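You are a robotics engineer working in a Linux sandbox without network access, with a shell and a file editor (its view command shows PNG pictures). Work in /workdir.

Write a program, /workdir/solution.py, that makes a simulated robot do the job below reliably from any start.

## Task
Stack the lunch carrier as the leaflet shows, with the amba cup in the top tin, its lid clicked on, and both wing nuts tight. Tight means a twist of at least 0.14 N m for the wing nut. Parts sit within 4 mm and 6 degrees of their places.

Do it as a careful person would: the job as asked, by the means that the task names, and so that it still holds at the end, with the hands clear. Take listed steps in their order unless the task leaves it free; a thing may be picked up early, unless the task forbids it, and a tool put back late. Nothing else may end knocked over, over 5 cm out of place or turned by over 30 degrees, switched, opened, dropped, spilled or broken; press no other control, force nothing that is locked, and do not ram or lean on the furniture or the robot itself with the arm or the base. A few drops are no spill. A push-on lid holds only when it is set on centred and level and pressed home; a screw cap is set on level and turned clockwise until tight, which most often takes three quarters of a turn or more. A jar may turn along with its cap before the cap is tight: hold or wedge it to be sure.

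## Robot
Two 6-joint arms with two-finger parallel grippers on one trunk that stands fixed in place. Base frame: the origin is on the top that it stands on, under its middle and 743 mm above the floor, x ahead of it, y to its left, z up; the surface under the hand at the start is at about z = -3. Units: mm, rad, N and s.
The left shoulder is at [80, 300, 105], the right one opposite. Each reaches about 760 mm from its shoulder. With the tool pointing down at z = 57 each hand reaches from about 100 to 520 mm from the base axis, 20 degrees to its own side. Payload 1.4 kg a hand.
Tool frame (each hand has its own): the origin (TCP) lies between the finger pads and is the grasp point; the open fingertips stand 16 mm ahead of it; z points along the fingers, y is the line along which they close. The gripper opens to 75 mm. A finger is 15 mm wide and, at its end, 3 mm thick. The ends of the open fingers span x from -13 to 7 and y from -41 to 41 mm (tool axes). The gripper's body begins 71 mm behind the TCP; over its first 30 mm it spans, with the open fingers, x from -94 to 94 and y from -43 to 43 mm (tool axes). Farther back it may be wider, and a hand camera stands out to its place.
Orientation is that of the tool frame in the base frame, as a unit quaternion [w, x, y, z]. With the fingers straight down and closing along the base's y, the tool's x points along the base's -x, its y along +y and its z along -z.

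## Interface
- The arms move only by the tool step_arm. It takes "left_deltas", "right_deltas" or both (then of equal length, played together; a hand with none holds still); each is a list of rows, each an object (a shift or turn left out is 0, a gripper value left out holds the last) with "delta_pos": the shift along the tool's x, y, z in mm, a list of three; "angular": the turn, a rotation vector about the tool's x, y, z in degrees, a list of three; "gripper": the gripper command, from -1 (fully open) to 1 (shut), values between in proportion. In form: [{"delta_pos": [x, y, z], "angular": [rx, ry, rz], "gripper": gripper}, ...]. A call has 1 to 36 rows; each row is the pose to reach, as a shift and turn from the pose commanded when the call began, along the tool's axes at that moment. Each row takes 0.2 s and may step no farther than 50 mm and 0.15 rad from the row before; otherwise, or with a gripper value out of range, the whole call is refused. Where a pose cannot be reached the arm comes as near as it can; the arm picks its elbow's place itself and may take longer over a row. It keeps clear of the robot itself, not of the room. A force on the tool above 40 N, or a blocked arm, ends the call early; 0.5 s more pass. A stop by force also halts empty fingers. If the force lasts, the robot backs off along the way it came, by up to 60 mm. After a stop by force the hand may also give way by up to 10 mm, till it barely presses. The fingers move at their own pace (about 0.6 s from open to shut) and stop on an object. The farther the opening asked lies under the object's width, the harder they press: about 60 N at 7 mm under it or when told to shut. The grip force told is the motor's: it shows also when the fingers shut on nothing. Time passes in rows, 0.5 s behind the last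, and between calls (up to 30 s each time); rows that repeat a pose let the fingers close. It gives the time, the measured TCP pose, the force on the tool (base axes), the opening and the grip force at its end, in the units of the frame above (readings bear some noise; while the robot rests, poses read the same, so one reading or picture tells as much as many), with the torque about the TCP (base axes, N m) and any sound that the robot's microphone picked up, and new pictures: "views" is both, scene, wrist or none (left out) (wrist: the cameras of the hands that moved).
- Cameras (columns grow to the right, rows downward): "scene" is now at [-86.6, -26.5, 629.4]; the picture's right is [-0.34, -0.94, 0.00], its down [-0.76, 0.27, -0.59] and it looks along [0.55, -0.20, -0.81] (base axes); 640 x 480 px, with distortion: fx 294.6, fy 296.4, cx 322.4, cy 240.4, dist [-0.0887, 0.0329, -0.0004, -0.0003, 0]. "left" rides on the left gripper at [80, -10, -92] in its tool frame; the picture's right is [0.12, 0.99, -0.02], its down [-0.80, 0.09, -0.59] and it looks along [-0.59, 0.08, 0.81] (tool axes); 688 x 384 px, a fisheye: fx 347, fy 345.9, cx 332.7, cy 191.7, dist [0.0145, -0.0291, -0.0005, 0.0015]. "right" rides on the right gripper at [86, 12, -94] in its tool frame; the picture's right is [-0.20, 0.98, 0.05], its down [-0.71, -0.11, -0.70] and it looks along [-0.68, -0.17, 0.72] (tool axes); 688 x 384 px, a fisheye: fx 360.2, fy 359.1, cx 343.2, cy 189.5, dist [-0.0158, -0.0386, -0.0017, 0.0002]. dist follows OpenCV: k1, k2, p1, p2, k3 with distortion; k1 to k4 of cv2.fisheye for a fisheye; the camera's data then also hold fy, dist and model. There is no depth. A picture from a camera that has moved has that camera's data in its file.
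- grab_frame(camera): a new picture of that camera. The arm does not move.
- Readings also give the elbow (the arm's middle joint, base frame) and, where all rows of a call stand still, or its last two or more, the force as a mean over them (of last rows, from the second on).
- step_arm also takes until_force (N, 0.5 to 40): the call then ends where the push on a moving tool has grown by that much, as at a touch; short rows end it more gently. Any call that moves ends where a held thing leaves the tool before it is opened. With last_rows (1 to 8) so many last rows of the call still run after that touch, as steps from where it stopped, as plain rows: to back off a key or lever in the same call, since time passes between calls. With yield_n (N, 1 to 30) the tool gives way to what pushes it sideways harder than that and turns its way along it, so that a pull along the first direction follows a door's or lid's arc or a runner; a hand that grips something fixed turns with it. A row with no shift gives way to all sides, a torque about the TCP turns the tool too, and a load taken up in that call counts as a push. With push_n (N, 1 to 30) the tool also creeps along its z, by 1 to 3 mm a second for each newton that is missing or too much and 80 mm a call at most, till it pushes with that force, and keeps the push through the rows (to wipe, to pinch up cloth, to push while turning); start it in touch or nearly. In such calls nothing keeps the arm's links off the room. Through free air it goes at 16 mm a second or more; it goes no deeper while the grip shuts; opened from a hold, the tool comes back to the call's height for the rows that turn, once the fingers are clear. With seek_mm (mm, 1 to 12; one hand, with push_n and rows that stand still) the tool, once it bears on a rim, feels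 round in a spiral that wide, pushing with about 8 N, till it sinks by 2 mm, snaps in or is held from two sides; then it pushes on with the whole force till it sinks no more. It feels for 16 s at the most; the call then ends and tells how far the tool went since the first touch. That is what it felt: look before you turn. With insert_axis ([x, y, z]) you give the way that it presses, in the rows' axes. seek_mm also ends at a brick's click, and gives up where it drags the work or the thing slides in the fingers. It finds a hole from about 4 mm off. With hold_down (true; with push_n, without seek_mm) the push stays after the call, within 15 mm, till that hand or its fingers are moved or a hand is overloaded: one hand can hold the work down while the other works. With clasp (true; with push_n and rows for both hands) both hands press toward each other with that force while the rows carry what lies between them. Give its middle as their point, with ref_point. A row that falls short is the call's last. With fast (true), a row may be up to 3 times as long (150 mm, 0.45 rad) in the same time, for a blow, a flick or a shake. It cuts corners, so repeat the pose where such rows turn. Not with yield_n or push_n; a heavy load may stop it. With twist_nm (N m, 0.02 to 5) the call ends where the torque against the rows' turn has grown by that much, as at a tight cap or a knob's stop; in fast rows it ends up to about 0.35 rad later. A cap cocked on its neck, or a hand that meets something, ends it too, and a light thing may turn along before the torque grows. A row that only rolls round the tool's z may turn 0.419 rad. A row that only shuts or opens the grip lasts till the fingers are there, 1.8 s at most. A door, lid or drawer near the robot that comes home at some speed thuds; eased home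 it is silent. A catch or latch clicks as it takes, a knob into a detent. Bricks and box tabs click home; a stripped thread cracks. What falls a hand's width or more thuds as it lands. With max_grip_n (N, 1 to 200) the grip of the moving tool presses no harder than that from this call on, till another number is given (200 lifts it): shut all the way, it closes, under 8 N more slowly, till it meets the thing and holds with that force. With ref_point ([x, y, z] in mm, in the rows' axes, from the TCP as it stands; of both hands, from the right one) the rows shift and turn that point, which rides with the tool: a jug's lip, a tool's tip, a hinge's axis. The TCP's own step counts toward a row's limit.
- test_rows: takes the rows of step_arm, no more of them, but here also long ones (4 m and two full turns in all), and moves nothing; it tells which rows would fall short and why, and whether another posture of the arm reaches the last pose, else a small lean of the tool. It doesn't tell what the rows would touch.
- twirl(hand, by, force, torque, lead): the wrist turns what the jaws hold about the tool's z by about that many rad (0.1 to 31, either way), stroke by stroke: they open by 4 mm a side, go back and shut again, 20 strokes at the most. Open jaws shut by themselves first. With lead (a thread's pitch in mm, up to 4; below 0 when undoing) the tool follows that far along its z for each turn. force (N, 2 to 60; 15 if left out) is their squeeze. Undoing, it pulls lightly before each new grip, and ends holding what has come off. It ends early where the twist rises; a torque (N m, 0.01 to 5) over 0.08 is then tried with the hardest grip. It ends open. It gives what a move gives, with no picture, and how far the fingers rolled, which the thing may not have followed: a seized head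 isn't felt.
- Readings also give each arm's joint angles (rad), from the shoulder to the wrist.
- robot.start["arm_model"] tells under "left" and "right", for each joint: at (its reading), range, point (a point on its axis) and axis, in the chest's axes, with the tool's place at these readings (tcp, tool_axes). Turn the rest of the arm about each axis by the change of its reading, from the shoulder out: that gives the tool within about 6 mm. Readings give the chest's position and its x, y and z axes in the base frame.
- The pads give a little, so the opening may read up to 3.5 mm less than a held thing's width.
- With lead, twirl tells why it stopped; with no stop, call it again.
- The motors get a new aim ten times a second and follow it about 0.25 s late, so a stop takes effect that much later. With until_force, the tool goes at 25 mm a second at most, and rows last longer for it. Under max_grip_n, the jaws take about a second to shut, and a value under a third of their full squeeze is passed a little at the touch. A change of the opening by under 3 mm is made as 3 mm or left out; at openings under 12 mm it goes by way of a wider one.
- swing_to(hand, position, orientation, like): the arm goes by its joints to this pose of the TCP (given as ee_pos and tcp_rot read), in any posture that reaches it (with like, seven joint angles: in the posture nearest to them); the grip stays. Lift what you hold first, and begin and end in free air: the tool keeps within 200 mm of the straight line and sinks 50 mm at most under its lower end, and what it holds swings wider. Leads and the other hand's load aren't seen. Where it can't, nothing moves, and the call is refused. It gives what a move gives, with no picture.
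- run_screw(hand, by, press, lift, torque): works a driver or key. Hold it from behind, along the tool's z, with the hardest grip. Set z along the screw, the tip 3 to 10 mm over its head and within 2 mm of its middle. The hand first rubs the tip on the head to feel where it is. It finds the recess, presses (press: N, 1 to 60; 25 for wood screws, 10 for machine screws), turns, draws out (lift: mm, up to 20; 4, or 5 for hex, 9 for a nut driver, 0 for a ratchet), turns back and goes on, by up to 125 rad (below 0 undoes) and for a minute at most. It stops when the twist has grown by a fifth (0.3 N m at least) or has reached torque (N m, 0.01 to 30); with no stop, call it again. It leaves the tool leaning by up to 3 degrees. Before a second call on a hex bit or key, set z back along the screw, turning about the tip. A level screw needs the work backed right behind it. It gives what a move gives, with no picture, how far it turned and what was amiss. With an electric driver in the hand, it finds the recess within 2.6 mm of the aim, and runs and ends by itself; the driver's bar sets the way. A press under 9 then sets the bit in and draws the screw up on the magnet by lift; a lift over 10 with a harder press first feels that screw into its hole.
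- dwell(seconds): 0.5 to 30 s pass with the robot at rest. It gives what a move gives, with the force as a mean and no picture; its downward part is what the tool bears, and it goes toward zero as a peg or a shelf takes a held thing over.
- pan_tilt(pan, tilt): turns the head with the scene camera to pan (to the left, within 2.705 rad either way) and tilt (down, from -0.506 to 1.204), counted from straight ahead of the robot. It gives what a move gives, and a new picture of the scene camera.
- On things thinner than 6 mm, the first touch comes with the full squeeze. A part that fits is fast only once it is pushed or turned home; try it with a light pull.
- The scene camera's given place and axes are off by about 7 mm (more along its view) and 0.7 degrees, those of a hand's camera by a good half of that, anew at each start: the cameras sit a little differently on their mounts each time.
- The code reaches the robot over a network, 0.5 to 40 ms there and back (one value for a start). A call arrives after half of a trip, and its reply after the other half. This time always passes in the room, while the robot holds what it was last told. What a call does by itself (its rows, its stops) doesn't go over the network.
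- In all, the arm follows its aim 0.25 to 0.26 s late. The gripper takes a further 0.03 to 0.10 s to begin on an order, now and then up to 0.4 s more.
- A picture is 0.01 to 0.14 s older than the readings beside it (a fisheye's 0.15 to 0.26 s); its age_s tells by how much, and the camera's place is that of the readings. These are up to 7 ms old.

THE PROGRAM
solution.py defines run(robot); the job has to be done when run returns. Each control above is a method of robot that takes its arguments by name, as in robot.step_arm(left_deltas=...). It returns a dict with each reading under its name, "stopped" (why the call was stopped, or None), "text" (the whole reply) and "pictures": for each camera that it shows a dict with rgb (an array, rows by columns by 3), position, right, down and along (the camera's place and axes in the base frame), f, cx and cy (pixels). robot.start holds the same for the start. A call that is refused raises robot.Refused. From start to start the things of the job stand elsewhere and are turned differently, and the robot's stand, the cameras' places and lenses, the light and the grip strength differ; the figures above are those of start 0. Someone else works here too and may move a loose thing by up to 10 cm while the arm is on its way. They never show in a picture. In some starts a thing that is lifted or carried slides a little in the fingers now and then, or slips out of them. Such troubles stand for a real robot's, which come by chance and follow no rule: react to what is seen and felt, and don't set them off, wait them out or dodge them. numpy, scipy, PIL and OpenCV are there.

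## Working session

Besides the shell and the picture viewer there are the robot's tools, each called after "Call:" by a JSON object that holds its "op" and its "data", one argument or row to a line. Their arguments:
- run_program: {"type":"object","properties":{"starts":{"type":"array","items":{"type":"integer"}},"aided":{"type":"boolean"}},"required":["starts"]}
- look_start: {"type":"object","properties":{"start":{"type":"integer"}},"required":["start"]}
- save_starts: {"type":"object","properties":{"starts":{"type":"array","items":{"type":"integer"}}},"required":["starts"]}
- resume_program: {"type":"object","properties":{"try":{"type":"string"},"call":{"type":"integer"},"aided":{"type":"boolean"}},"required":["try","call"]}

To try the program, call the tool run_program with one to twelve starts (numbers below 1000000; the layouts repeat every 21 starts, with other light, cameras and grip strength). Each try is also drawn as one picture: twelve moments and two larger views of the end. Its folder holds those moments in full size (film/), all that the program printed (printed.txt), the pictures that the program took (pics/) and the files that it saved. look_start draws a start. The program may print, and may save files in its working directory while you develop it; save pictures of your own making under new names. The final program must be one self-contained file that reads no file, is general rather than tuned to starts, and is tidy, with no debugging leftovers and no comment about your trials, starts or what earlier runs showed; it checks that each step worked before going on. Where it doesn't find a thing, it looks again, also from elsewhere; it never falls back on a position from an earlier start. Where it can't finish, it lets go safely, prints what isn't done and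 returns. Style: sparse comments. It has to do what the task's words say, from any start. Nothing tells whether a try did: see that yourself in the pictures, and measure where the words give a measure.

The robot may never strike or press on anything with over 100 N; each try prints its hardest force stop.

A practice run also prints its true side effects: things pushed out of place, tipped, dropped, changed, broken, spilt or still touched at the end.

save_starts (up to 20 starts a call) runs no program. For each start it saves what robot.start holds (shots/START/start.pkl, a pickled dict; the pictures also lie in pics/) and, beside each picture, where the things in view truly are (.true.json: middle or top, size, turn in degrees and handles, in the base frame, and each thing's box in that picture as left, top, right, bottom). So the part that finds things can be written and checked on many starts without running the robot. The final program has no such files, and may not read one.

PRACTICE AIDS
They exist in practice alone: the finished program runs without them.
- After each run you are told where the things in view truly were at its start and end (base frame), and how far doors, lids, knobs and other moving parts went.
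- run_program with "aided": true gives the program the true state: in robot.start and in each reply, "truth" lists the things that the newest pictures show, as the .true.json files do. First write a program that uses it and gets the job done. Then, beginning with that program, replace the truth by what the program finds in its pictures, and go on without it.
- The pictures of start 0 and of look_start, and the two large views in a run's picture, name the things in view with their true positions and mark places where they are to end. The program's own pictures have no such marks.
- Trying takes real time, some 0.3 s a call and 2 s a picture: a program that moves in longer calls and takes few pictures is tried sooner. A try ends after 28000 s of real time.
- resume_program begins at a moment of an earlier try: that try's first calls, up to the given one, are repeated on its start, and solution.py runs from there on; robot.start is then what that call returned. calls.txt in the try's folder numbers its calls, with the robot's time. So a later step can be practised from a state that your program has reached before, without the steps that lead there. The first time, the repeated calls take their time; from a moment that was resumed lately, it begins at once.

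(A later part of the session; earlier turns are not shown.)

```bash
cd /workdir/src; cat 5_plan.py 6_rig.py 7_grips.py
```

```text
# Room to move

OPEN = 75.0
MUST_STAY_LEVEL = TINS + ("cup", "frame")


class Trouble(Exception):
    """A step that did not go as planned."""


class Lost(Trouble):
    """A part that is not where it was thought to be."""


class NoWay(Trouble):
    """A move that was not begun, as there is no room for it."""


def balls(a, b, count, radius):
    return np.c_[np.linspace(a, b, count), np.full(count, radius)]


FINGER = np.vstack([balls((7 - r, r, z), (max(z - 21, -85) + r, r, z), count, r) for z, r, count in (
    (14.5, 1.5, 3), (9, 2, 3), (2, 2.7, 3), (-8, 3.7, 4), (-20, 5, 4), (-33, 7.3, 4), (-47, 10, 4), (-60, 12, 4))])
PALM = np.vstack([balls((-80, y, -80), (-4, y, -80), 5, 12) for y in (-31, 0, 31)] + [
    balls((-84, 0, -100), (-44, 0, -100), 2, 16), balls((-44, 0, -110), (-44, 0, -185), 4, 34)])
LIMBS = (balls((0, 0, 70), (0, 0, 264), 5, 48), balls((10, 0, 45), (245, 0, 60), 6, 46),
         balls((28, 0, -30), (60, 0, -74), 2, 36))
TRUNK = np.vstack([balls((-62, 0, 20), (-90, 0, 620), 12, 70), balls((0, 0, 105), (0, 0, 155), 2, (50, 63))]
                  + [balls((60, y, 10), (60, y, 105), 2, 66) for y in (300, -300)]
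                  + [balls((x, y - 75, -5), (x, y + 75, -5), 5, 40) for x in (45, 75) for y in (300, -300)])


class Space:
    WIDEST_BOARD = 445

    def __init__(self, world):
        self.world, self.board, self.rng = world, None, np.random.default_rng(0)
        self.sides, self.bench = (-640.0, 640.0), (-330.0, 330.0)

    def widen(self):
        """The table is sure to reach as far as the arms' feet and the tins; other work may stand beyond the parts."""
        across = {name: self.world.pose(name)[1, 3] for name in self.world.parent}
        sides = [*self.sides, *(y + np.sign(y) * 110 for y in across.values())]
        bench = [*self.bench, *(across.get(name, 0) for name in TINS)]
        self.sides, self.bench = (min(sides), max(sides)), (min(bench), max(bench))

    def hand_balls(self, hand, gap):
        mount = self.world.mount[hand]
        camera = apply(mount, (0, 0, -13))
        fingers = [(FINGER + (0, gap / 2, 0, 0)) * (1, s, 1, 1) for s in (1, -1)]
        out = np.vstack([*fingers, PALM, balls((-10, 0, -120), camera, 6, 9), [*camera, 21]])
        out[:, 3] += 0.03 * norm(out[:, :3] - 16 * UP)
        return out

    def arm_balls(self, hand, q, gap=None):
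        frames = self.world.stand(hand) @ links(hand, q + self.world.joint_error(hand, q))
        groups = [*zip(frames, LIMBS), (frames[-1], self.hand_balls(hand, self.world.gap[hand] if gap is None else gap))]
        return (np.concatenate([apply(frame, group[:, :3]) for frame, group in groups], -2),
                np.concatenate([group[:, 3] for _, group in groups]), frames[-1])

    def distance(self, points, skip=(), moved=None, table=True):
        """From points to the nearest part or piece of furniture; moved gives other poses for parts."""
        world, flat = self.world, points.reshape(-1, 3)
        x, y, z = flat.T
        beyond = np.maximum(np.min([y - self.sides[0], self.sides[1] - y], 0), z - 300)
        far = np.minimum(np.min([z - world.table + (4 if table else 100), 790 - x, beyond], 0), 100)
        for name in world.parent.keys() - set(skip):
            local = apply(inv(moved[name] if moved and name in moved else world.pose(name)), flat) / world.scale
            shell = PARTS[name].shell
            near = np.nonzero(((local > shell.min(0) - 90) & (local < shell.max(0) + 90)).all(-1))[0]
            far[near] = np.minimum(far[near], PARTS[name].distance(local[near]) * world.scale)
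        if self.board:
            place, half = self.board
            x, y, z = apply(inv(place), flat).T
            far = np.minimum(far, np.max([np.abs(x) - half, (0.59 * z - y) / 1.16 - 8, y - 205, z - 290], 0))
        return far.reshape(points.shape[:-1])

    def clearance(self, hand, q, gap=None, skip=(), moved=None, cargo=True, other=None):
        """The least gap round the arm and its load, for each posture; other: where the other arm will be."""
        world, name = self.world, self.world.held(hand)
        points, radii, tool = self.arm_balls(hand, q, gap)
        if name and cargo:
            shell = apply(tool @ world.relative(name, hand), PARTS[name].shell * world.scale)
            points, radii = np.concatenate([points, shell], -2), np.r_[radii, np.ones(shell.shape[-2])]
        far = self.distance(points, (*skip, name), moved)
        partner = OTHER[hand]
        beside, size, _ = self.arm_balls(partner, np.reshape(world.q[partner] if other is None else other, (-1, 6)))
        big = size > 9
        robot = np.vstack([np.c_[beside[:, big].reshape(-1, 3), np.tile(size[big] + 32, len(beside))], TRUNK])
        squares = (points ** 2).sum(-1)[..., None] + (robot[:, :3] ** 2).sum(-1) - 2 * points @ robot[:, :3].T
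        body = (np.sqrt(np.abs(squares)) - robot[:, 3]).min(-1)
        body[..., :3] = 100
        return (np.minimum(far, body) - radii).min(-1)

    def fits(self, hand, tools, room=0.12, **options):
        """Clearance at each tool pose; very low where the joints have no room."""
        q = self.world.joints(hand, tools)
        ok = joint_room(q) > room
        out = np.full(ok.shape, -1e3)
        if ok.any():
            out[ok] = np.concatenate([self.clearance(hand, part, **options)
                                      for part in np.array_split(q[ok], ok.sum() // 200 + 1)])
        return out

    def find_board(self):
        """Fit the leaflet's foot line; its ends may be hidden, but no part lies under it."""
        points = self.world.board_points[:, :2]
        if len(points) < 20:
            return
        a, b = points[self.rng.integers(len(points), size=(2, 300))]
        across = (b - a)[:, ::-1] * (1, -1) / (norm(b - a)[:, None] + 1e-9)
        inside = (np.abs(((points - a[:, None]) * across[:, None]).sum(-1)) < 12) & (norm(b - a) > 40)[:, None]
        points = points[inside[inside.sum(-1).argmax()]]
        if len(points) < 20:
            return
        middle = points.mean(0)
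        back = np.linalg.svd(points - middle, full_matrices=False)[2][1]
        place = pose((*middle, self.world.table), rot(2, bearing(back * np.sign(back @ middle)) - np.pi / 2))
        low, high = np.percentile((points - middle) @ place[:2, 0], (0.5, 99.5))
        x, y, _ = apply(inv(place), np.reshape([self.world.pose(name)[:3, 3] for name in self.world.parent], (-1, 3))).T
        self.board, ends = None, []
        for end, s in ((low, -1), (high, 1)):
            sight = np.linspace(apply(place, (end + 20 * s, 0, 5)), self.world.head[:3, 3], 60)
            hidden = high - low < 370 or self.distance(sight[sight[:, 0] < 770], table=False).min() < 8
            most = 10 + hidden * max(self.WIDEST_BOARD - (high - low), 0)
            ends.append(end + s * np.clip(np.min(s * (x - end) - 42, where=(y > -25) & (s * x > 0), initial=most), 5, most))
        low, high = ends
        self.board = place @ pose(((low + high) / 2, 0, 0)), (high - low) / 2

    def route(self, hand, goal, gap=None, margin=22):
        """The legs of a way to the goal, as postures: trees grow from both ends until they meet."""
        world, name, rng = self.world, self.world.held(hand), self.rng
        ends = np.array([world.q[hand], goal])
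        if joint_room(goal) < 0:
            raise NoWay("out of reach")
        gap = max(world.gap[hand], gap or 0)
        least, tools = self.clearance(hand, ends, gap) - 2, world.tool(hand, ends)
        level = name in MUST_STAY_LEVEL
        room = min(0.06, joint_room(ends).min() - 0.01)

        def free(q):
            gone = norm(apply(fk(hand, q)[:, None] - fk(hand, ends), PALM[::4, :3] * (1, 3, 1) + 80 * UP)).max(-1)
            need = np.minimum(margin, (least + gone / 9).min(-1))
            ok = joint_room(q) > room
            if ok.any():
                ok[ok] = self.clearance(hand, q[ok], gap) >= need[ok]
            return ok

        def line(a, b):
            q = np.linspace(a, b, int(np.abs(a - b).max() / 0.03) + 3)
            if not level:
                return q
            path = fk(hand, q)
            up = path[:, 2, :3]
            return ik(hand, path @ pose(r=turn(np.cross(np.linspace(up[0], up[-1], len(q)), up))))

        def grow(tree, target):
            branch = min(tree, key=lambda path: norm((path[-1] - target) * (2, 2, 2, 1, 1, 0.6)) * rng.uniform(1, 3))
            postures = line(branch[-1], target)
            ok = free(postures)
            if ok.all() or ok.argmin() > 2:
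                tree.append(branch + [target if ok.all() else postures[ok.argmin() * 3 // 4]])
            return ok.all()

        def targets():
            yield ends[0]
            for lift in (25, 50, 100, 180):
                yield from world.joints(hand, raised(lift) @ tools[::-1])
            for reach in (0.4, 0.7, 1, 1, 1.5, 1.5):
                size = reach * rng.random((500, 1))
                step = size * rng.normal(size=(500, 6)) * spread(130, (0, 0, 1) if level else (0.5, 0.5, 1))
                step[:, 2] += 100 * size[:, 0]
                swing = pose(arm_base(hand)) @ spun(size[:, 0] * rng.normal(size=500)) @ pose(-arm_base(hand))
                tries = world.joints(hand, swing @ shifted(tools[rng.integers(2, size=500)], step))
                yield from tries[free(tries)][:50]

        trees = [[ends[0]]], [[ends[1]]]
        for count, target in enumerate(targets()):
            if joint_room(target) > room:
                grow(trees[count % 2], target)
                if grow(trees[1 - count % 2], trees[count % 2][-1][-1]):
                    break
        else:
            if margin > 10:
                return self.route(hand, goal, gap, 10)
            raise NoWay("no free way for the %s arm" % hand)
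        corners = trees[0][-1] + trees[1][-1][::-1]
        path, legs = np.vstack([line(a, b) for a, b in zip(corners, corners[1:])]), []
        while len(path) > 1:
            far = next((i for i in range(len(path) - 1, 4, -4) if free(line(path[0], path[i])).all()), 0)
            legs.append(line(path[0], path[far]) if far else path[:5])
            path = path[far or 4:]
        return legs

    def viewpoints(self, hand, point, distance, elevation, sights=(), other=None):
        """Tool poses, best first, from which the hand's camera sees the point, if possible across these lines of sight."""
        world, rng, count = self.world, self.rng, 30000
        far = distance * rng.uniform(1, 1.6, count) ** 2
        slope = np.minimum(rng.uniform(elevation[0] - 0.2, elevation[1] + 0.3, count), 1.5)
        axes = aim(rng.uniform(-np.pi, np.pi, count), np.pi / 2 - slope)
        eyes = pose(point - axes[..., 2] * far[:, None], axes @ rot(2, rng.uniform(-np.pi, np.pi, count))
                    @ rot(0, rng.uniform(-0.32, -0.08, count)) @ rot(1, rng.uniform(-0.3, 0.3, count)))
        tools = eyes @ inv(world.camera(hand)) @ world.pose(hand)
        q = world.joints(hand, tools)
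        cost = 2 * far / distance + 0.3 * norm(q - world.q[hand]) + 8 * np.abs(slope - np.clip(slope, *elevation))
        cost += sum(6 * (axes[..., 2] @ sight / norm(sight)) ** 4 for sight in sights)
        within, best = np.nonzero(joint_room(q) > 0.12)[0], []
        for batch in np.array_split(within[np.argsort(cost[within])], 16):
            best += [*batch[self.fits(hand, tools[batch], gap=OPEN, other=other) > 24]]
            if len(best) > 120:
                break
        best, partner = np.array(best, int), OTHER[hand]
        screens, size, tool = self.arm_balls(partner, world.q[partner] if other is None else other[0])
        load = {name: tool @ world.relative(name, partner) for name in [world.held(partner)] if name}
        ways = eyes[best, None, :3, 3] - point
        rays = point + np.geomspace(10, distance - 20, 24)[:, None] * ways / norm(ways)[..., None]
        cost[best] += 10 * (norm(rays[..., None, :] - screens) < size + 2).any((-1, -2))
        cost[best] += 10 * (self.distance(rays, ("frame", *NUTS), load) < 0).any(-1)
        return tools[best[np.argsort(cost[best])]]

# Moving the arms

def parked(hand):
    return pose((250, 480 * SIDE[hand], 230), aim(0.75 * SIDE[hand], 0.6))


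def lifted(hand):
    return pose((320, 300 * SIDE[hand], 290), aim(0, 1.0))


def as_rows(start, tools):
    steps = step_between(pose(), inv(start) @ tools)
    return [{"delta_pos": step[:3].tolist(), "angular": np.degrees(step[3:]).tolist()} for step in steps]


class Rig:
    FRICTION = np.array([4, 13, 14, 14, 13, 12]) * 1e-3
    STIFFNESS = np.array([80, 80, 80, 40, 10, 10.0])
    JUMP = np.array([2.5, 3.5, 2.5, 2.2, 2.2, 3]) * 1e-3
    SUBSETS = (np.arange(64)[:, None] >> np.arange(6)) & 1

    def __init__(self, robot):
        self.robot, self.world, self.reply = robot, World(robot.start), robot.start
        self.space = Space(self.world)
        self.command = {hand: fk(hand, self.world.q[hand]) for hand in SIDE}
        self.lead = {hand: np.outer((-1, 1), self.FRICTION) for hand in SIDE}
        self.adrift, self.sounds = set(SIDE), ""

    def note(self, reply):
        self.reply = reply
        self.world.read(reply)
        self.sounds += "".join(line for line in reply["text"].splitlines() if line.startswith("heard"))
        return reply

    def heard(self, *words):
        return any(word in self.sounds for word in words)

    def look(self, *cameras):
        """Take pictures; tells how much of each part they showed."""
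        views = [self.world.see(camera, self.robot.grab_frame(camera=camera)["pictures"][camera]) for camera in cameras]
        return {name: sum(view[name] for view in views) for name in PARTS}

    def gaze(self, pan, tilt):
        reply = self.robot.pan_tilt(pan=float(np.clip(pan, -2.7, 2.7)), tilt=float(np.clip(tilt, 0.3, 1.2)))
        return self.world.see("scene", self.note(reply)["pictures"]["scene"])

    def face(self, point):
        way = point - self.world.head[:3, 3]
        return self.gaze(bearing(way), np.arctan2(-way[2], norm(way[:2])))

    def anchor(self, hand):
        """Command the pose outright: rows count from the commanded pose, which is unknown at first and after a stop."""
        q = self.world.q[hand]
        tool = self.command[hand] = fk(hand, q - self.sag(hand, q))
        orientation = np.roll(Rotation.from_matrix(tool[:3, :3]).as_quat(), 1)
        self.adrift.add(hand)
        with suppress(self.robot.Refused):
            if not self.note(self.robot.swing_to(hand=hand, position=tool[:3, 3].tolist(), orientation=orientation.tolist(),
                                                 like=list(self.reply[hand + "_joint angles"])))["stopped"]:
                self.adrift.remove(hand)

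    def sag(self, hand, q):
        return gravity(hand, q, self.world.load(hand))[1] / self.STIFFNESS

    def send(self, hand, postures, gap=None, **options):
        tools = [self.command[hand]]
        if np.isnan(postures).any():
            raise Trouble("out of reach")
        for tool in fk(hand, np.clip(postures, JOINT_LOW + 0.01, JOINT_HIGH - 0.01)):
            tools += [*straight(tools[-1], tool, 48, 0.145)]
        for first in range(1, len(tools), 36):
            part = np.array(tools[first:first + 36])
            rows = as_rows(self.command[hand], part)
            if gap is not None:
                rows[0]["gripper"] = float(np.clip(1 - 2 * gap / OPEN, -1, 1))
            reply = self.note(self.robot.step_arm(**{hand + "_deltas": rows}, **options))
            self.command[hand] = part[-1]
            if reply["stopped"] or "out of reach" in reply["text"]:
                for side in SIDE:
                    self.anchor(side)
                raise Trouble(reply["stopped"] or "the %s arm fell short" % hand)
        return self.reply

    def follow(self, hand, postures, rest=2, learn=False, **options):
        """Pass through these readings, commanding each joint ahead by what its friction takes."""
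        start, lead = self.world.q[hand], self.lead[hand]
        way, reached = np.zeros(postures.shape), start
        for i, posture in enumerate(postures):
            way[i] = np.sign(posture - reached) * (np.abs(posture - reached) > 0.0015)
            reached = np.where(way[i] != 0, posture, reached)
        commands = postures - self.sag(hand, postures) + lead.mean(0) + way * (lead[1] - lead[0]) / 2
        reply = self.send(hand, np.vstack([commands] + [commands[-1]] * rest), **options)
        if learn:
            short = np.clip(postures[-1] - self.world.q[hand], -0.012, 0.012)
            stuck = np.abs(self.world.q[hand] - start) < 0.3 * np.abs(postures[-1] - start)
            short = np.where(stuck & (way[-1] != 0), way[-1] * np.maximum(np.abs(short), 0.004), short)
            lead += short * np.where(way[-1] == [[-1], [1]], 0.6, 0.25 * (way[-1] != 0))
            lead.clip(np.outer((-2.3, -0.3), self.FRICTION), np.outer((0.3, 2.3), self.FRICTION), lead)
        return reply

    def past_slack(self, hand, postures):
        """The readings that bring the links where these would without the gears' play."""
        world = self.world
        steps = postures - world.q[hand]
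        play = np.maximum(world.x[world.slot[hand, "play"]], 0)
        return postures + play * (world.slack[hand] * np.abs(np.clip(steps / 0.002, -1, 1)) + np.clip(steps / 0.002, -1, 1))

    def slide(self, hand, tool, mm=12, rad=0.07, learn=False, start=None):
        postures = self.world.joints(hand, straight(self.world.pose(hand) if start is None else start, tool, mm, rad))
        if joint_room(postures).min() < -0.02:
            raise NoWay("out of reach")
        return self.follow(hand, self.past_slack(hand, postures), learn=learn)

    def nudge(self, hand, step, point, tolerance):
        """Make a small step about the point with as few joints as will do, since each one moves by jerks."""
        if norm(step[:3]) > 25:
            raise Trouble("things lie otherwise than expected")
        q = self.world.q[hand]
        jac, wish = self.world.jacobian(hand, point) / tolerance[:, None], step / tolerance
        used = jac * self.SUBSETS[:, None]
        moves = np.linalg.solve(used.swapaxes(1, 2) @ used + 100 * np.eye(6), (wish @ used)[..., None])[..., 0]
        cost = norm(wish - moves @ jac.T) ** 2 + self.SUBSETS @ (norm(jac.T) * self.JUMP) ** 2
        move = moves[1 + cost[1:].argmin()]
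        move = np.sign(move) * np.clip(np.abs(move), 0.002, 0.1)
        return self.follow(hand, self.past_slack(hand, q + move[None]), learn=True)

    def push(self, hand, force):
        """Bear on what the fingertips touch, by commanding each joint beyond it as far as its stiffness needs."""
        q = self.world.q[hand]
        torques = jacobian(hand, q, apply(fk(hand, q), 16 * UP))[:3].T @ force / 1e3
        goal = q + torques / self.STIFFNESS + np.tanh(torques / self.STIFFNESS / 0.02) * self.FRICTION
        return self.send(hand, np.vstack([np.linspace(ik(hand, self.command[hand]), goal, 4)[1:], goal, goal]))

    def travel(self, hand, tool, gap=None, rest=3, **options):
        pace, postures = 0.7 if self.world.held(hand) else 1.0, []
        for leg in self.space.route(hand, self.world.joints(hand, tool), gap, **options):
            tools = fk(hand, leg)
            steps = step_between(tools[:-1], tools[1:])
            rows = np.max([norm(steps[:, :3]) / 42, norm(steps[:, 3:]) / 0.13,
                           np.abs(np.diff(leg, axis=0)).max(-1) / 0.16], 0).cumsum() / pace
            marks = np.r_[np.arange(1, rows[-1] - 0.5), max(rows[-1] - 0.3, rows[-1] / 2), rows[-1]]
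            postures += zip(*(np.interp(marks, np.r_[0, rows], joint) for joint in leg.T))
        self.follow(hand, np.array(postures), rest, gap=gap)
        if hand in self.adrift:
            self.anchor(hand)

    def go_and_see(self, hand, point, *view):
        for tool in self.space.viewpoints(hand, point, *view)[:15:5]:
            with suppress(NoWay):
                return self.travel(hand, tool, OPEN)
        raise NoWay("no place to look from")

    def jaws(self, hand, gap, **options):
        self.send(hand, ik(hand, self.command[hand])[None].repeat(2, 0), gap, **options)
        return self.world.gap[hand]

    def withdraw(self, hand, direction, distance=40):
        """Go straight that way, as far as there is room."""
        tool = self.world.pose(hand)
        path = straight(tool, pose(direction * max(distance, 0)) @ tool, 5, 1)
        clear = self.space.fits(hand, path, -0.01, cargo=False)
        count = np.argmin([*(clear > np.clip(clear[0], -50, 4) - 6), False])
        if count:
            self.slide(hand, path[count - 1])

    def reaches(self, hand, tool):
        """Ask the robot, which knows its own body best."""
        tool = fk(hand, self.world.joints(hand, tool))
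        rows = as_rows(self.command[hand], pose(-10 * tool[:3, 3] / norm(tool[:3, 3])) @ tool[None])
        return "no clear posture" not in self.robot.test_rows(**{hand + "_deltas": rows})["text"]

    def park(self, hand):
        if norm((parked(hand) - self.world.pose(hand))[:3, 3]) > 40:
            self.travel(hand, parked(hand), rest=1)

    def park_both(self):
        with suppress(Trouble):
            self.park("left")
        self.park("right")
        self.park("left")

# Grips

BEST_GRIP = 33
SWEET_SPOT = np.array([320.0, 0.0])


class Grip:
    """Tool poses on a part, as (way of holding, turn by which the part looks the same)."""

    def __init__(self, ways, turns, width, spare, force, seat_turns=None):
        self.place, self.axes, self.depth, self.cost = (np.array(column, float) for column in zip(*ways))
        self.turns, self.seat_turns = (spun(np.arange(n) * 2 * np.pi / n) for n in (turns, seat_turns or turns))
        self.width, self.spare, self.force = width, spare, force

    def tools(self, scale, seated=False):
        return (self.seat_turns if seated else self.turns) @ (pose(self.place * scale, self.axes) @ raised(-self.depth))[:, None]


def round_grip(z, width, force):
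    ways = [((0, 0, z), aim(0, lean), 11, 4 * abs(lean - 0.35)) for lean in np.linspace(0, 0.84, 12)]
    return Grip(ways, 24, width, 18, force)


TIN_GRIP = Grip([(rot(2, side * angle) @ (0, side * TIN_RADIUS, 42), aim(side * angle, lean), 10, 6 * abs(lean - 0.5))
                 for side in (1, -1) for angle in np.arange(-1.0, 1.05, 0.2) for lean in np.arange(0.35, 1.05, 0.13)],
                2, 3, 22, 200)
BY_THE_WINGS = [((0, 0, WING_Z), aim(np.pi / 2, side * lean), 12.5, 3 * abs(lean - 1.45))
                for side in (1, -1) for lean in np.arange(0.4, 2.35, 0.1)]
BY_THE_ENDS = [((0, 0, 10), rot(0, -np.pi / 2) @ aim(side + slant, lean), 12.5, 4 + 4 * abs(slant) + lean)
               for side in (0, np.pi) for slant in np.linspace(-0.8, 0.8, 5) for lean in np.linspace(0, 0.76, 7)]
NUT_GRIP = Grip(BY_THE_WINGS + BY_THE_ENDS, 2, 32, 16, 40, 36)
GRIPS = {
    "frame": Grip([((ROD_X, 0, z), aim(heading, lean), 4, abs(lean - 1.2) + z / 100) for z in (85, 130, 175)
                   for heading in (1.3, 1.6, 1.9, -1.3, -1.6, -1.9) for lean in (1.05, 1.2, 1.35)], 2, 5.6, 34, 200),
    **dict.fromkeys(TINS, TIN_GRIP), **dict.fromkeys(NUTS, NUT_GRIP),
    "cup": round_grip(20, 42, 25), "cap": round_grip(7.5, 49, 20), "lid": round_grip(23, 25, 200),
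    "handle": Grip([((0, 0, GRIP_Z), rot(1, tilt) @ aim(np.pi / 2, lean), 6, 3 * abs(lean - 0.6) + 4 * abs(tilt))
                    for lean in np.arange(0.2, 1.0, 0.1) for tilt in np.linspace(-0.4, 0.4, 5)], 2, 16, 24, 200),
}
EAR_GRIP = Grip([((-ROD_X, 0, PLATE_TOP + level * TIN_PITCH + EAR_Z), aim(heading, lean), 10,
                  4 * abs(heading) + 4 * abs(lean - 1.2) + level)
                 for level in (2, 3) for heading in np.linspace(-0.3, 0.3, 5) for lean in np.arange(0.9, 1.5, 0.1)],
                1, 23, 22, 200)

Seat = namedtuple("Seat", "base x z entry")
SEATS = {  # on which part each one ends, where, and the height at which it first meets its guide
    **{name: Seat("frame", 0, PLATE_TOP + i * TIN_PITCH, ROD_TOP - EAR_Z + EAR_HALF) for i, name in enumerate(TINS)},
    "cup": Seat("cream", 0, 7, 14), "cap": Seat("cup", 0, 21, 27), "lid": Seat("cream", 0, 41, 46),
    "handle": Seat("frame", 0, 203, ROD_TOP),
    NUTS[0]: Seat("frame", ROD_X, 214.5, ROD_TOP), NUTS[1]: Seat("frame", -ROD_X, 214.5, ROD_TOP),
}
```

```bash
cd /workdir/src; cat 8_handling.py
```

```text
# Finding, taking and setting down

class Handler:
    def __init__(self, robot):
        self.rig = Rig(robot)
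        self.world, self.space = self.rig.world, self.rig.space
        self.failed = []

    def sweep(self, pans=(-1.15, -0.4, 0.4, 1.15), tilt=0.95):
        """Look over the table with the head; tells how well each part was seen at best."""
        views = [self.rig.gaze(pan, tilt) for pan in pans]
        self.space.find_board()
        self.space.widen()
        return {name: max(view[name] for view in views) for name in PARTS}

    def survey(self):
        """Look over the table with the arms in three places, as they hide much of it; then seek what is missing."""
        rig = self.rig
        self.sweep()
        for hand in SIDE:
            rig.anchor(hand)
            rig.look(hand)
        for place in (lifted, parked):
            for hand in SIDE:
                with suppress(Trouble):
                    rig.travel(hand, place(hand))
                rig.look(hand)
            self.sweep()
        for name in PARTS:
            if name not in self.world.parent:
                with suppress(Trouble):
                    self.search(name)

    def inspect(self, point, distance, elevation=(0.75, 1.45)):
        hand = nearer_hand(point)
        self.rig.park(OTHER[hand])
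        self.rig.go_and_see(hand, point, distance, elevation)
        return self.rig.look(hand)

    def search(self, name):
        """Find a loose part anew: with the head, else with the hands from where it was last seen outward."""
        world = self.world
        last = world.pose(name)[:2, 3] if name in world.parent else np.array([300.0, 0.0])
        self.rig.park_both()
        world.forget(name)
        seen = self.sweep(np.linspace(-1.3, 1.3, 5) + self.space.rng.uniform(-0.2, 0.2))[name]
        if seen > 1.5 and name not in SMALL:
            return
        spots = np.mgrid[130:600:190, -700:701:200].reshape(2, -1).T
        spots = [last, *spots[np.argsort(norm(spots - last))]]
        for _ in range(40):
            if not spots:
                break
            guess = world.pose(name)[:2, 3] if name in world.parent else None
            with suppress(Trouble):
                if guess is None:
                    self.inspect(np.r_[spots.pop(0), world.table], 280)
                elif self.inspect(np.r_[guess, world.table], 200)[name] > 1.2:
                    return
            if guess is not None:
                world.forget(name)
        raise Trouble("the %s is nowhere to be seen" % name)

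    def confirm(self, name):
        """Take a close look at a small loose part, and seek it if it is not there."""
        self.world.doubt(name, on_table(8, 0.4))
        with suppress(NoWay):
            if all(self.inspect(self.world.pose(name)[:3, 3], far)[name] < 1.2 for far in (200, 260)):
                self.search(name)

    def opening(self, name):
        return GRIPS[name].width * self.world.scale + GRIPS[name].spare

    def holds(self, name, hand):
        width = GRIPS[name].width * self.world.scale
        return (10 if name in NUTS else max(width - 6, 0.7)) < self.world.gap[hand] < width + 4

    def grip_scores(self, name, hand, place, rise=12, seated=False):
        """How good each grip is with the part at this place and up to so much higher; below zero where it will not do."""
        tools = place @ GRIPS[name].tools(self.world.scale, seated)
        away = ik(OTHER[hand], parked(OTHER[hand]))
        lifts = np.linspace(0, rise, int(rise / 50) + 2)
        room = np.min([joint_room(self.world.joints(hand, raised(lift) @ tools)) for lift in lifts], 0)
        score = np.where(room > 0.07, BEST_GRIP + 30 * np.minimum(room - 0.3, 0) - GRIPS[name].cost[:, None], -1e3)
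        for lift in (*lifts, rise + 35):
            ok = score > 0
            clear = self.space.fits(hand, raised(lift) @ tools[ok], 0.03, gap=self.opening(name), moved={name: place}, other=away)
            score[ok] += np.clip(clear - 8, -12, 0) / (3 if lift else 1.5) - 1e3 * (clear < 0) * (lift <= rise)
        return score

    def rise(self, name):
        """How far the part has to rise to come free."""
        return 12 + (self.world.parent[name] != "table" and (SEATS[name].entry - SEATS[name].z) * self.world.scale + 8)

    def misgivings(self, tools):
        """How many grips like these have failed."""
        return sum((norm(tools[..., :3, 3] - bad[:3, 3]) < 25) & ((tools * bad)[..., :3, :3].sum((-1, -2)) > 2.85)
                   for bad in self.failed)

    def take_scores(self, name, hand):
        place = self.world.pose(name)
        tools = place @ GRIPS[name].tools(self.world.scale)
        return self.grip_scores(name, hand, place, self.rise(name)) - 3 * self.misgivings(tools)

    def at_hand(self, name, least=0):
        return any(self.take_scores(name, hand).max() > least for hand in SIDE)

    def close_in(self, hand, target, cameras):
        rig, world = self.rig, self.world
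        if norm((target() - world.pose(hand))[:3, 3]) > 35:
            raise Trouble("things lie otherwise than expected")
        rig.slide(hand, target(), 5, learn=True)
        for _ in range(4):
            rig.look(*cameras)
            step = step_between(world.pose(hand) @ raised(12), target() @ raised(12))
            if norm(step[:3]) < 1.8:
                break
            rig.nudge(hand, step, apply(world.pose(hand), 12 * UP), spread(1, 0.03))

    def approach(self, name, hand, tool):
        """From where to come to a grip: along the fingers, which keeps the part in view, or else more from above."""
        ways = np.linspace(-tool[:3, 2], UP, 4)
        ways = np.vstack([ways, ways[1] + ring(0.5, 0, 9)[1:]])
        path = pose(np.multiply.outer((15, 30, 45), ways)) @ tool
        clear = np.minimum(self.space.fits(hand, path, 0.03, gap=self.opening(name)).min(0), 8)
        return ways[(clear - 3 * norm(ways - ways[0])).argmax()]

    def pick(self, name, hand, grip):
        rig, world = self.rig, self.world
        planned, rise, loose = world.pose(name) @ grip, self.rise(name), world.parent[name] == "table"

        def target():
            tools = world.pose(name) @ GRIPS[name].turns @ grip
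            return tools[norm(step_between(planned, tools)[:, 3:]).argmin()]

        rig.park(OTHER[hand])
        self.failed.append(planned)
        if not rig.reaches(hand, planned):
            self.failed += [planned] * 3
            raise NoWay("the arm would meet the robot")
        way = self.approach(name, hand, planned)
        rig.travel(hand, pose(45 * way) @ planned, self.opening(name))
        world.doubt(name, on_table(4, 0.05))
        for height in (22, 10, 0):
            if name == "frame":
                rig.face(target()[:3, 3])
            seen, change = rig.look(hand)[name], step_between(planned, target())
            if seen < 0.6 and height == 22:
                raise (Lost if loose else Trouble)("the %s is not to be seen" % name)
            if norm(change[:3]) > 25 or norm(change[3:]) > 0.35:
                raise Trouble("the %s lies otherwise than expected" % name)
            if height:
                rig.slide(hand, pose(height * way) @ target())
        self.close_in(hand, target, (hand,))
        rig.jaws(hand, 0, max_grip_n=GRIPS[name].force)
        if not self.holds(name, hand):
            rig.jaws(hand, self.opening(name))
            world.doubt(name, on_table(8, 0.3))
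            raise Trouble("the fingers missed the %s" % name)
        world.attach(name, hand, spread(3, 0.06))
        rig.look(hand)
        self.failed.pop()
        rig.withdraw(hand, UP, max(rise, 40))
        world.doubt(name, spread(1, 0.03))
        rig.look(hand)
        self.check_hold(name, hand)

    def check_hold(self, name, hand):
        if not self.holds(name, hand):
            raise Trouble("the %s slipped" % name)

    def best_turn(self, name, hand, place, turns, lifts):
        """The turn of the held part at which the arm has most room at this place."""
        tools = place @ turns @ self.world.relative(hand, name)
        room = np.min([joint_room(self.world.joints(hand, raised(lift) @ tools)) for lift in lifts], 0)
        away = ik(OTHER[hand], parked(OTHER[hand]))
        low, high = (self.space.fits(hand, raised(lift) @ tools, 0.03, gap=self.opening(name), cargo=False, other=away)
                     for lift in (0, lifts[-1]))
        score = np.minimum(low, 12) + np.minimum(high, 30) / 3 + 40 * np.minimum(room, 0.3) - 1e3 * (room < 0.03)
        if score.max() < -3:
            raise Trouble("no room to set the %s down" % name)
        return turns[score.argmax()]

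    def bring(self, name, hand, place, **options):
        return self.rig.slide(hand, place @ self.world.relative(hand, name), **options)

    def release(self, name, hand, parent):
        rig, world = self.rig, self.world
        world.attach(name, parent, spread(2, 0.03))
        rig.follow(hand, world.q[hand][None])
        rig.jaws(hand, self.opening(name) - 4)

    def set_down(self, name, hand, place):
        rig, world = self.rig, self.world
        place = place @ self.best_turn(name, hand, place, GRIPS[name].turns, (0, 25))
        rig.travel(hand, raised(25) @ place @ world.relative(hand, name))
        for height in (10, -2):
            world.doubt(name, spread(1.5, 0.04))
            rig.look(hand)
            try:
                self.bring(name, hand, raised(height) @ place, mm=max(height, 4))
            except NoWay:
                rig.withdraw(hand, -UP, 13)
        self.release(name, hand, "table")
        world.settle(name, 4, 0.1)
        rig.withdraw(hand, -world.pose(hand)[:3, 2] if name == "frame" else UP)
        rig.look(hand)

    def free_places(self, name, centre, count):
        """Resting poses with room round them, at random but mostly near the centre."""
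        world, space, part = self.world, self.space, PARTS[name]
        spots = centre + space.rng.normal(size=(5000, 2)) * np.linspace(4, 17, 5000)[:, None] ** 2
        bases = np.min([norm(spots - arm_base(hand)[:2]) for hand in SIDE], 0)
        spots = spots[((spots > (140, space.bench[0])) & (spots < (520, space.bench[1]))).all(-1) & (bases > 200)]
        yaws = space.rng.uniform(-np.pi, np.pi, len(spots))
        places = pose(np.c_[spots, np.full(len(spots), world.table)], rot(2, yaws)) @ part.rest
        outline = apply(places, part.shell * world.scale) * (1, 1, 0) + (world.table + 8) * UP
        return places[space.distance(outline, (name,), table=False).min(-1) > 30][:count]

    def shift(self, name, places, worth):
        """Carry the part to the best of the places that a hand can bring it to."""
        take = {hand: self.take_scores(name, hand) for hand in SIDE}
        best = 0.0, None
        for i in np.argsort(worth)[::-1]:
            if worth[i] + 2 * BEST_GRIP < best[0]:
                break
            for hand in (hand for hand in SIDE if take[hand].max() > 0):
                scores = take[hand] + self.grip_scores(name, hand, places[i]).max(-1)[:, None] + worth[i]
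                if scores.max() > best[0]:
                    best = scores.max(), (hand, np.unravel_index(scores.argmax(), scores.shape), places[i])
        if not best[1]:
            raise Lost("there is no way to move the %s" % name)
        hand, grip, place = best[1]
        self.pick(name, hand, GRIPS[name].tools(self.world.scale)[grip])
        self.set_down(name, hand, place)

    def drag(self, name):
        """Draw a low part that no grip reaches into the open, with shut fingertips behind it."""
        rig, world = self.rig, self.world
        hand, behind = nearer_hand(world.pose(name)[:3, 3]), 18 if name in NUTS else 36

        def spot():
            return apply(world.pose(name), 8 * UP) * (1, 1, 0) + (world.table + 4) * UP

        out = (spot() - arm_base(hand)) * (1, 1, 0)
        pulls = np.vstack([ring(length, 0, 17)[1:] for length in (90, 55, 30)])
        gain = np.array([self.grip_scores(name, hand, pose(pull) @ world.pose(name)).max() for pull in pulls])
        if norm(out) > 620:
            gain = np.where(pulls @ out < -0.9 * norm(out) * norm(pulls), np.maximum(gain, 1) + 30 * (name == "cap"), gain)
        useful = np.nonzero((gain > 0) & (np.abs(spot() + pulls)[:, 1] < max(abs(spot()[1]) + 1, 450)))[0].repeat(1000)
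        pulls, gain = pulls[useful], gain[useful]
        swerve, lean, roll = self.space.rng.uniform((-0.3, 0.2, -1.6), (0.3, 1.15, 1.6), (len(pulls), 3)).T
        tips = pose(-behind * pulls / norm(pulls)[:, None], aim(bearing(out) + swerve, lean, roll)) @ raised(-16)
        score = gain + norm(pulls) / 15 + 4 * np.cos(2 * roll) ** 2
        for step in (0 * UP, pulls, pulls / 2, 25 * UP):
            ok = score > 0
            clear = self.space.fits(hand, (pose(spot() + step) @ tips)[ok], 0.06, gap=0, skip=(name,))
            score[ok] = (score[ok] + np.minimum(clear, 6) / 2) * (clear > 0)
        if not score.any():
            raise Lost("the %s is out of reach" % name)
        tip, pull = tips[score.argmax()], pulls[score.argmax()]

        def target(above):
            return pose(spot() + above * UP) @ tip

        rig.park(OTHER[hand])
        rig.jaws(hand, 0, max_grip_n=20)
        rig.travel(hand, target(25))
        world.doubt(name, on_table(4, 0.05))
        if rig.look(hand)[name] < 0.6:
            raise Lost("the %s is not to be seen" % name)
        self.close_in(hand, partial(target, 12), (hand,))
        start = target(-7)
        rig.slide(hand, start, 4)
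        rig.slide(hand, pose(pull) @ start, 6, start=start)
        world.lay(name, world.pose(name)[:3, 3] + 0.9 * pull, bearing(world.pose(name)[:3, 0]), 25, 1)
        rig.withdraw(hand, UP)
        self.confirm(name)

    def stage(self, name, later):
        """Move the part to where a hand can take it in a way that suits its seat."""
        if name in SMALL and not self.at_hand(name):
            return self.drag(name)
        here = self.world.pose(name)[:2, 3]
        places = self.free_places(name, (300, here[1] / 2), 2000)
        places = places[norm(places[:, :2, 3] - SWEET_SPOT) > 190][:80]
        worth = [max((self.grip_scores(name, hand, place).max(-1) + later[hand]).max() for hand in SIDE)
                 for place in places]
        spots = places[:, :2, 3]
        self.shift(name, places, np.maximum(worth, 15 - norm(spots - (300, 0)) / 40) - norm(spots - here) / 150)

    def take(self, name, later):
        """Pick the part up, given each hand's scores at the seat for the ways of holding it. Tells the hand."""
        fair = max(scores.max() for scores in later.values()) - 5 - len(self.failed)
        later = {hand: np.where(scores > fair, scores, -1e3) for hand, scores in later.items()}
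        for _ in range(6):
            scores = np.array([self.take_scores(name, hand) + later[hand][:, None] for hand in SIDE])
            if scores.max() > 0:
                side, way, spin = np.unravel_index(scores.argmax(), scores.shape)
                hand = list(SIDE)[side]
                self.pick(name, hand, GRIPS[name].tools(self.world.scale)[way, spin])
                return hand
            self.stage(name, later)
        raise Trouble("no grip suits the %s" % name)

    def put_aside(self, name, hand):
        """Set a held part on the table, as near as there is room."""
        world = self.world
        places = self.free_places(name, world.pose(name)[:2, 3], 300)
        tools = places @ world.relative(hand, name)
        fits = [self.space.fits(hand, raised(lift) @ tools, gap=self.opening(name), cargo=False) for lift in (2, 25)]
        if np.min(fits, 0).max() < 0:
            raise Trouble("no room to put the %s aside" % name)
        self.set_down(name, hand, places[np.argmax(np.min(fits, 0) >= 0)])
```

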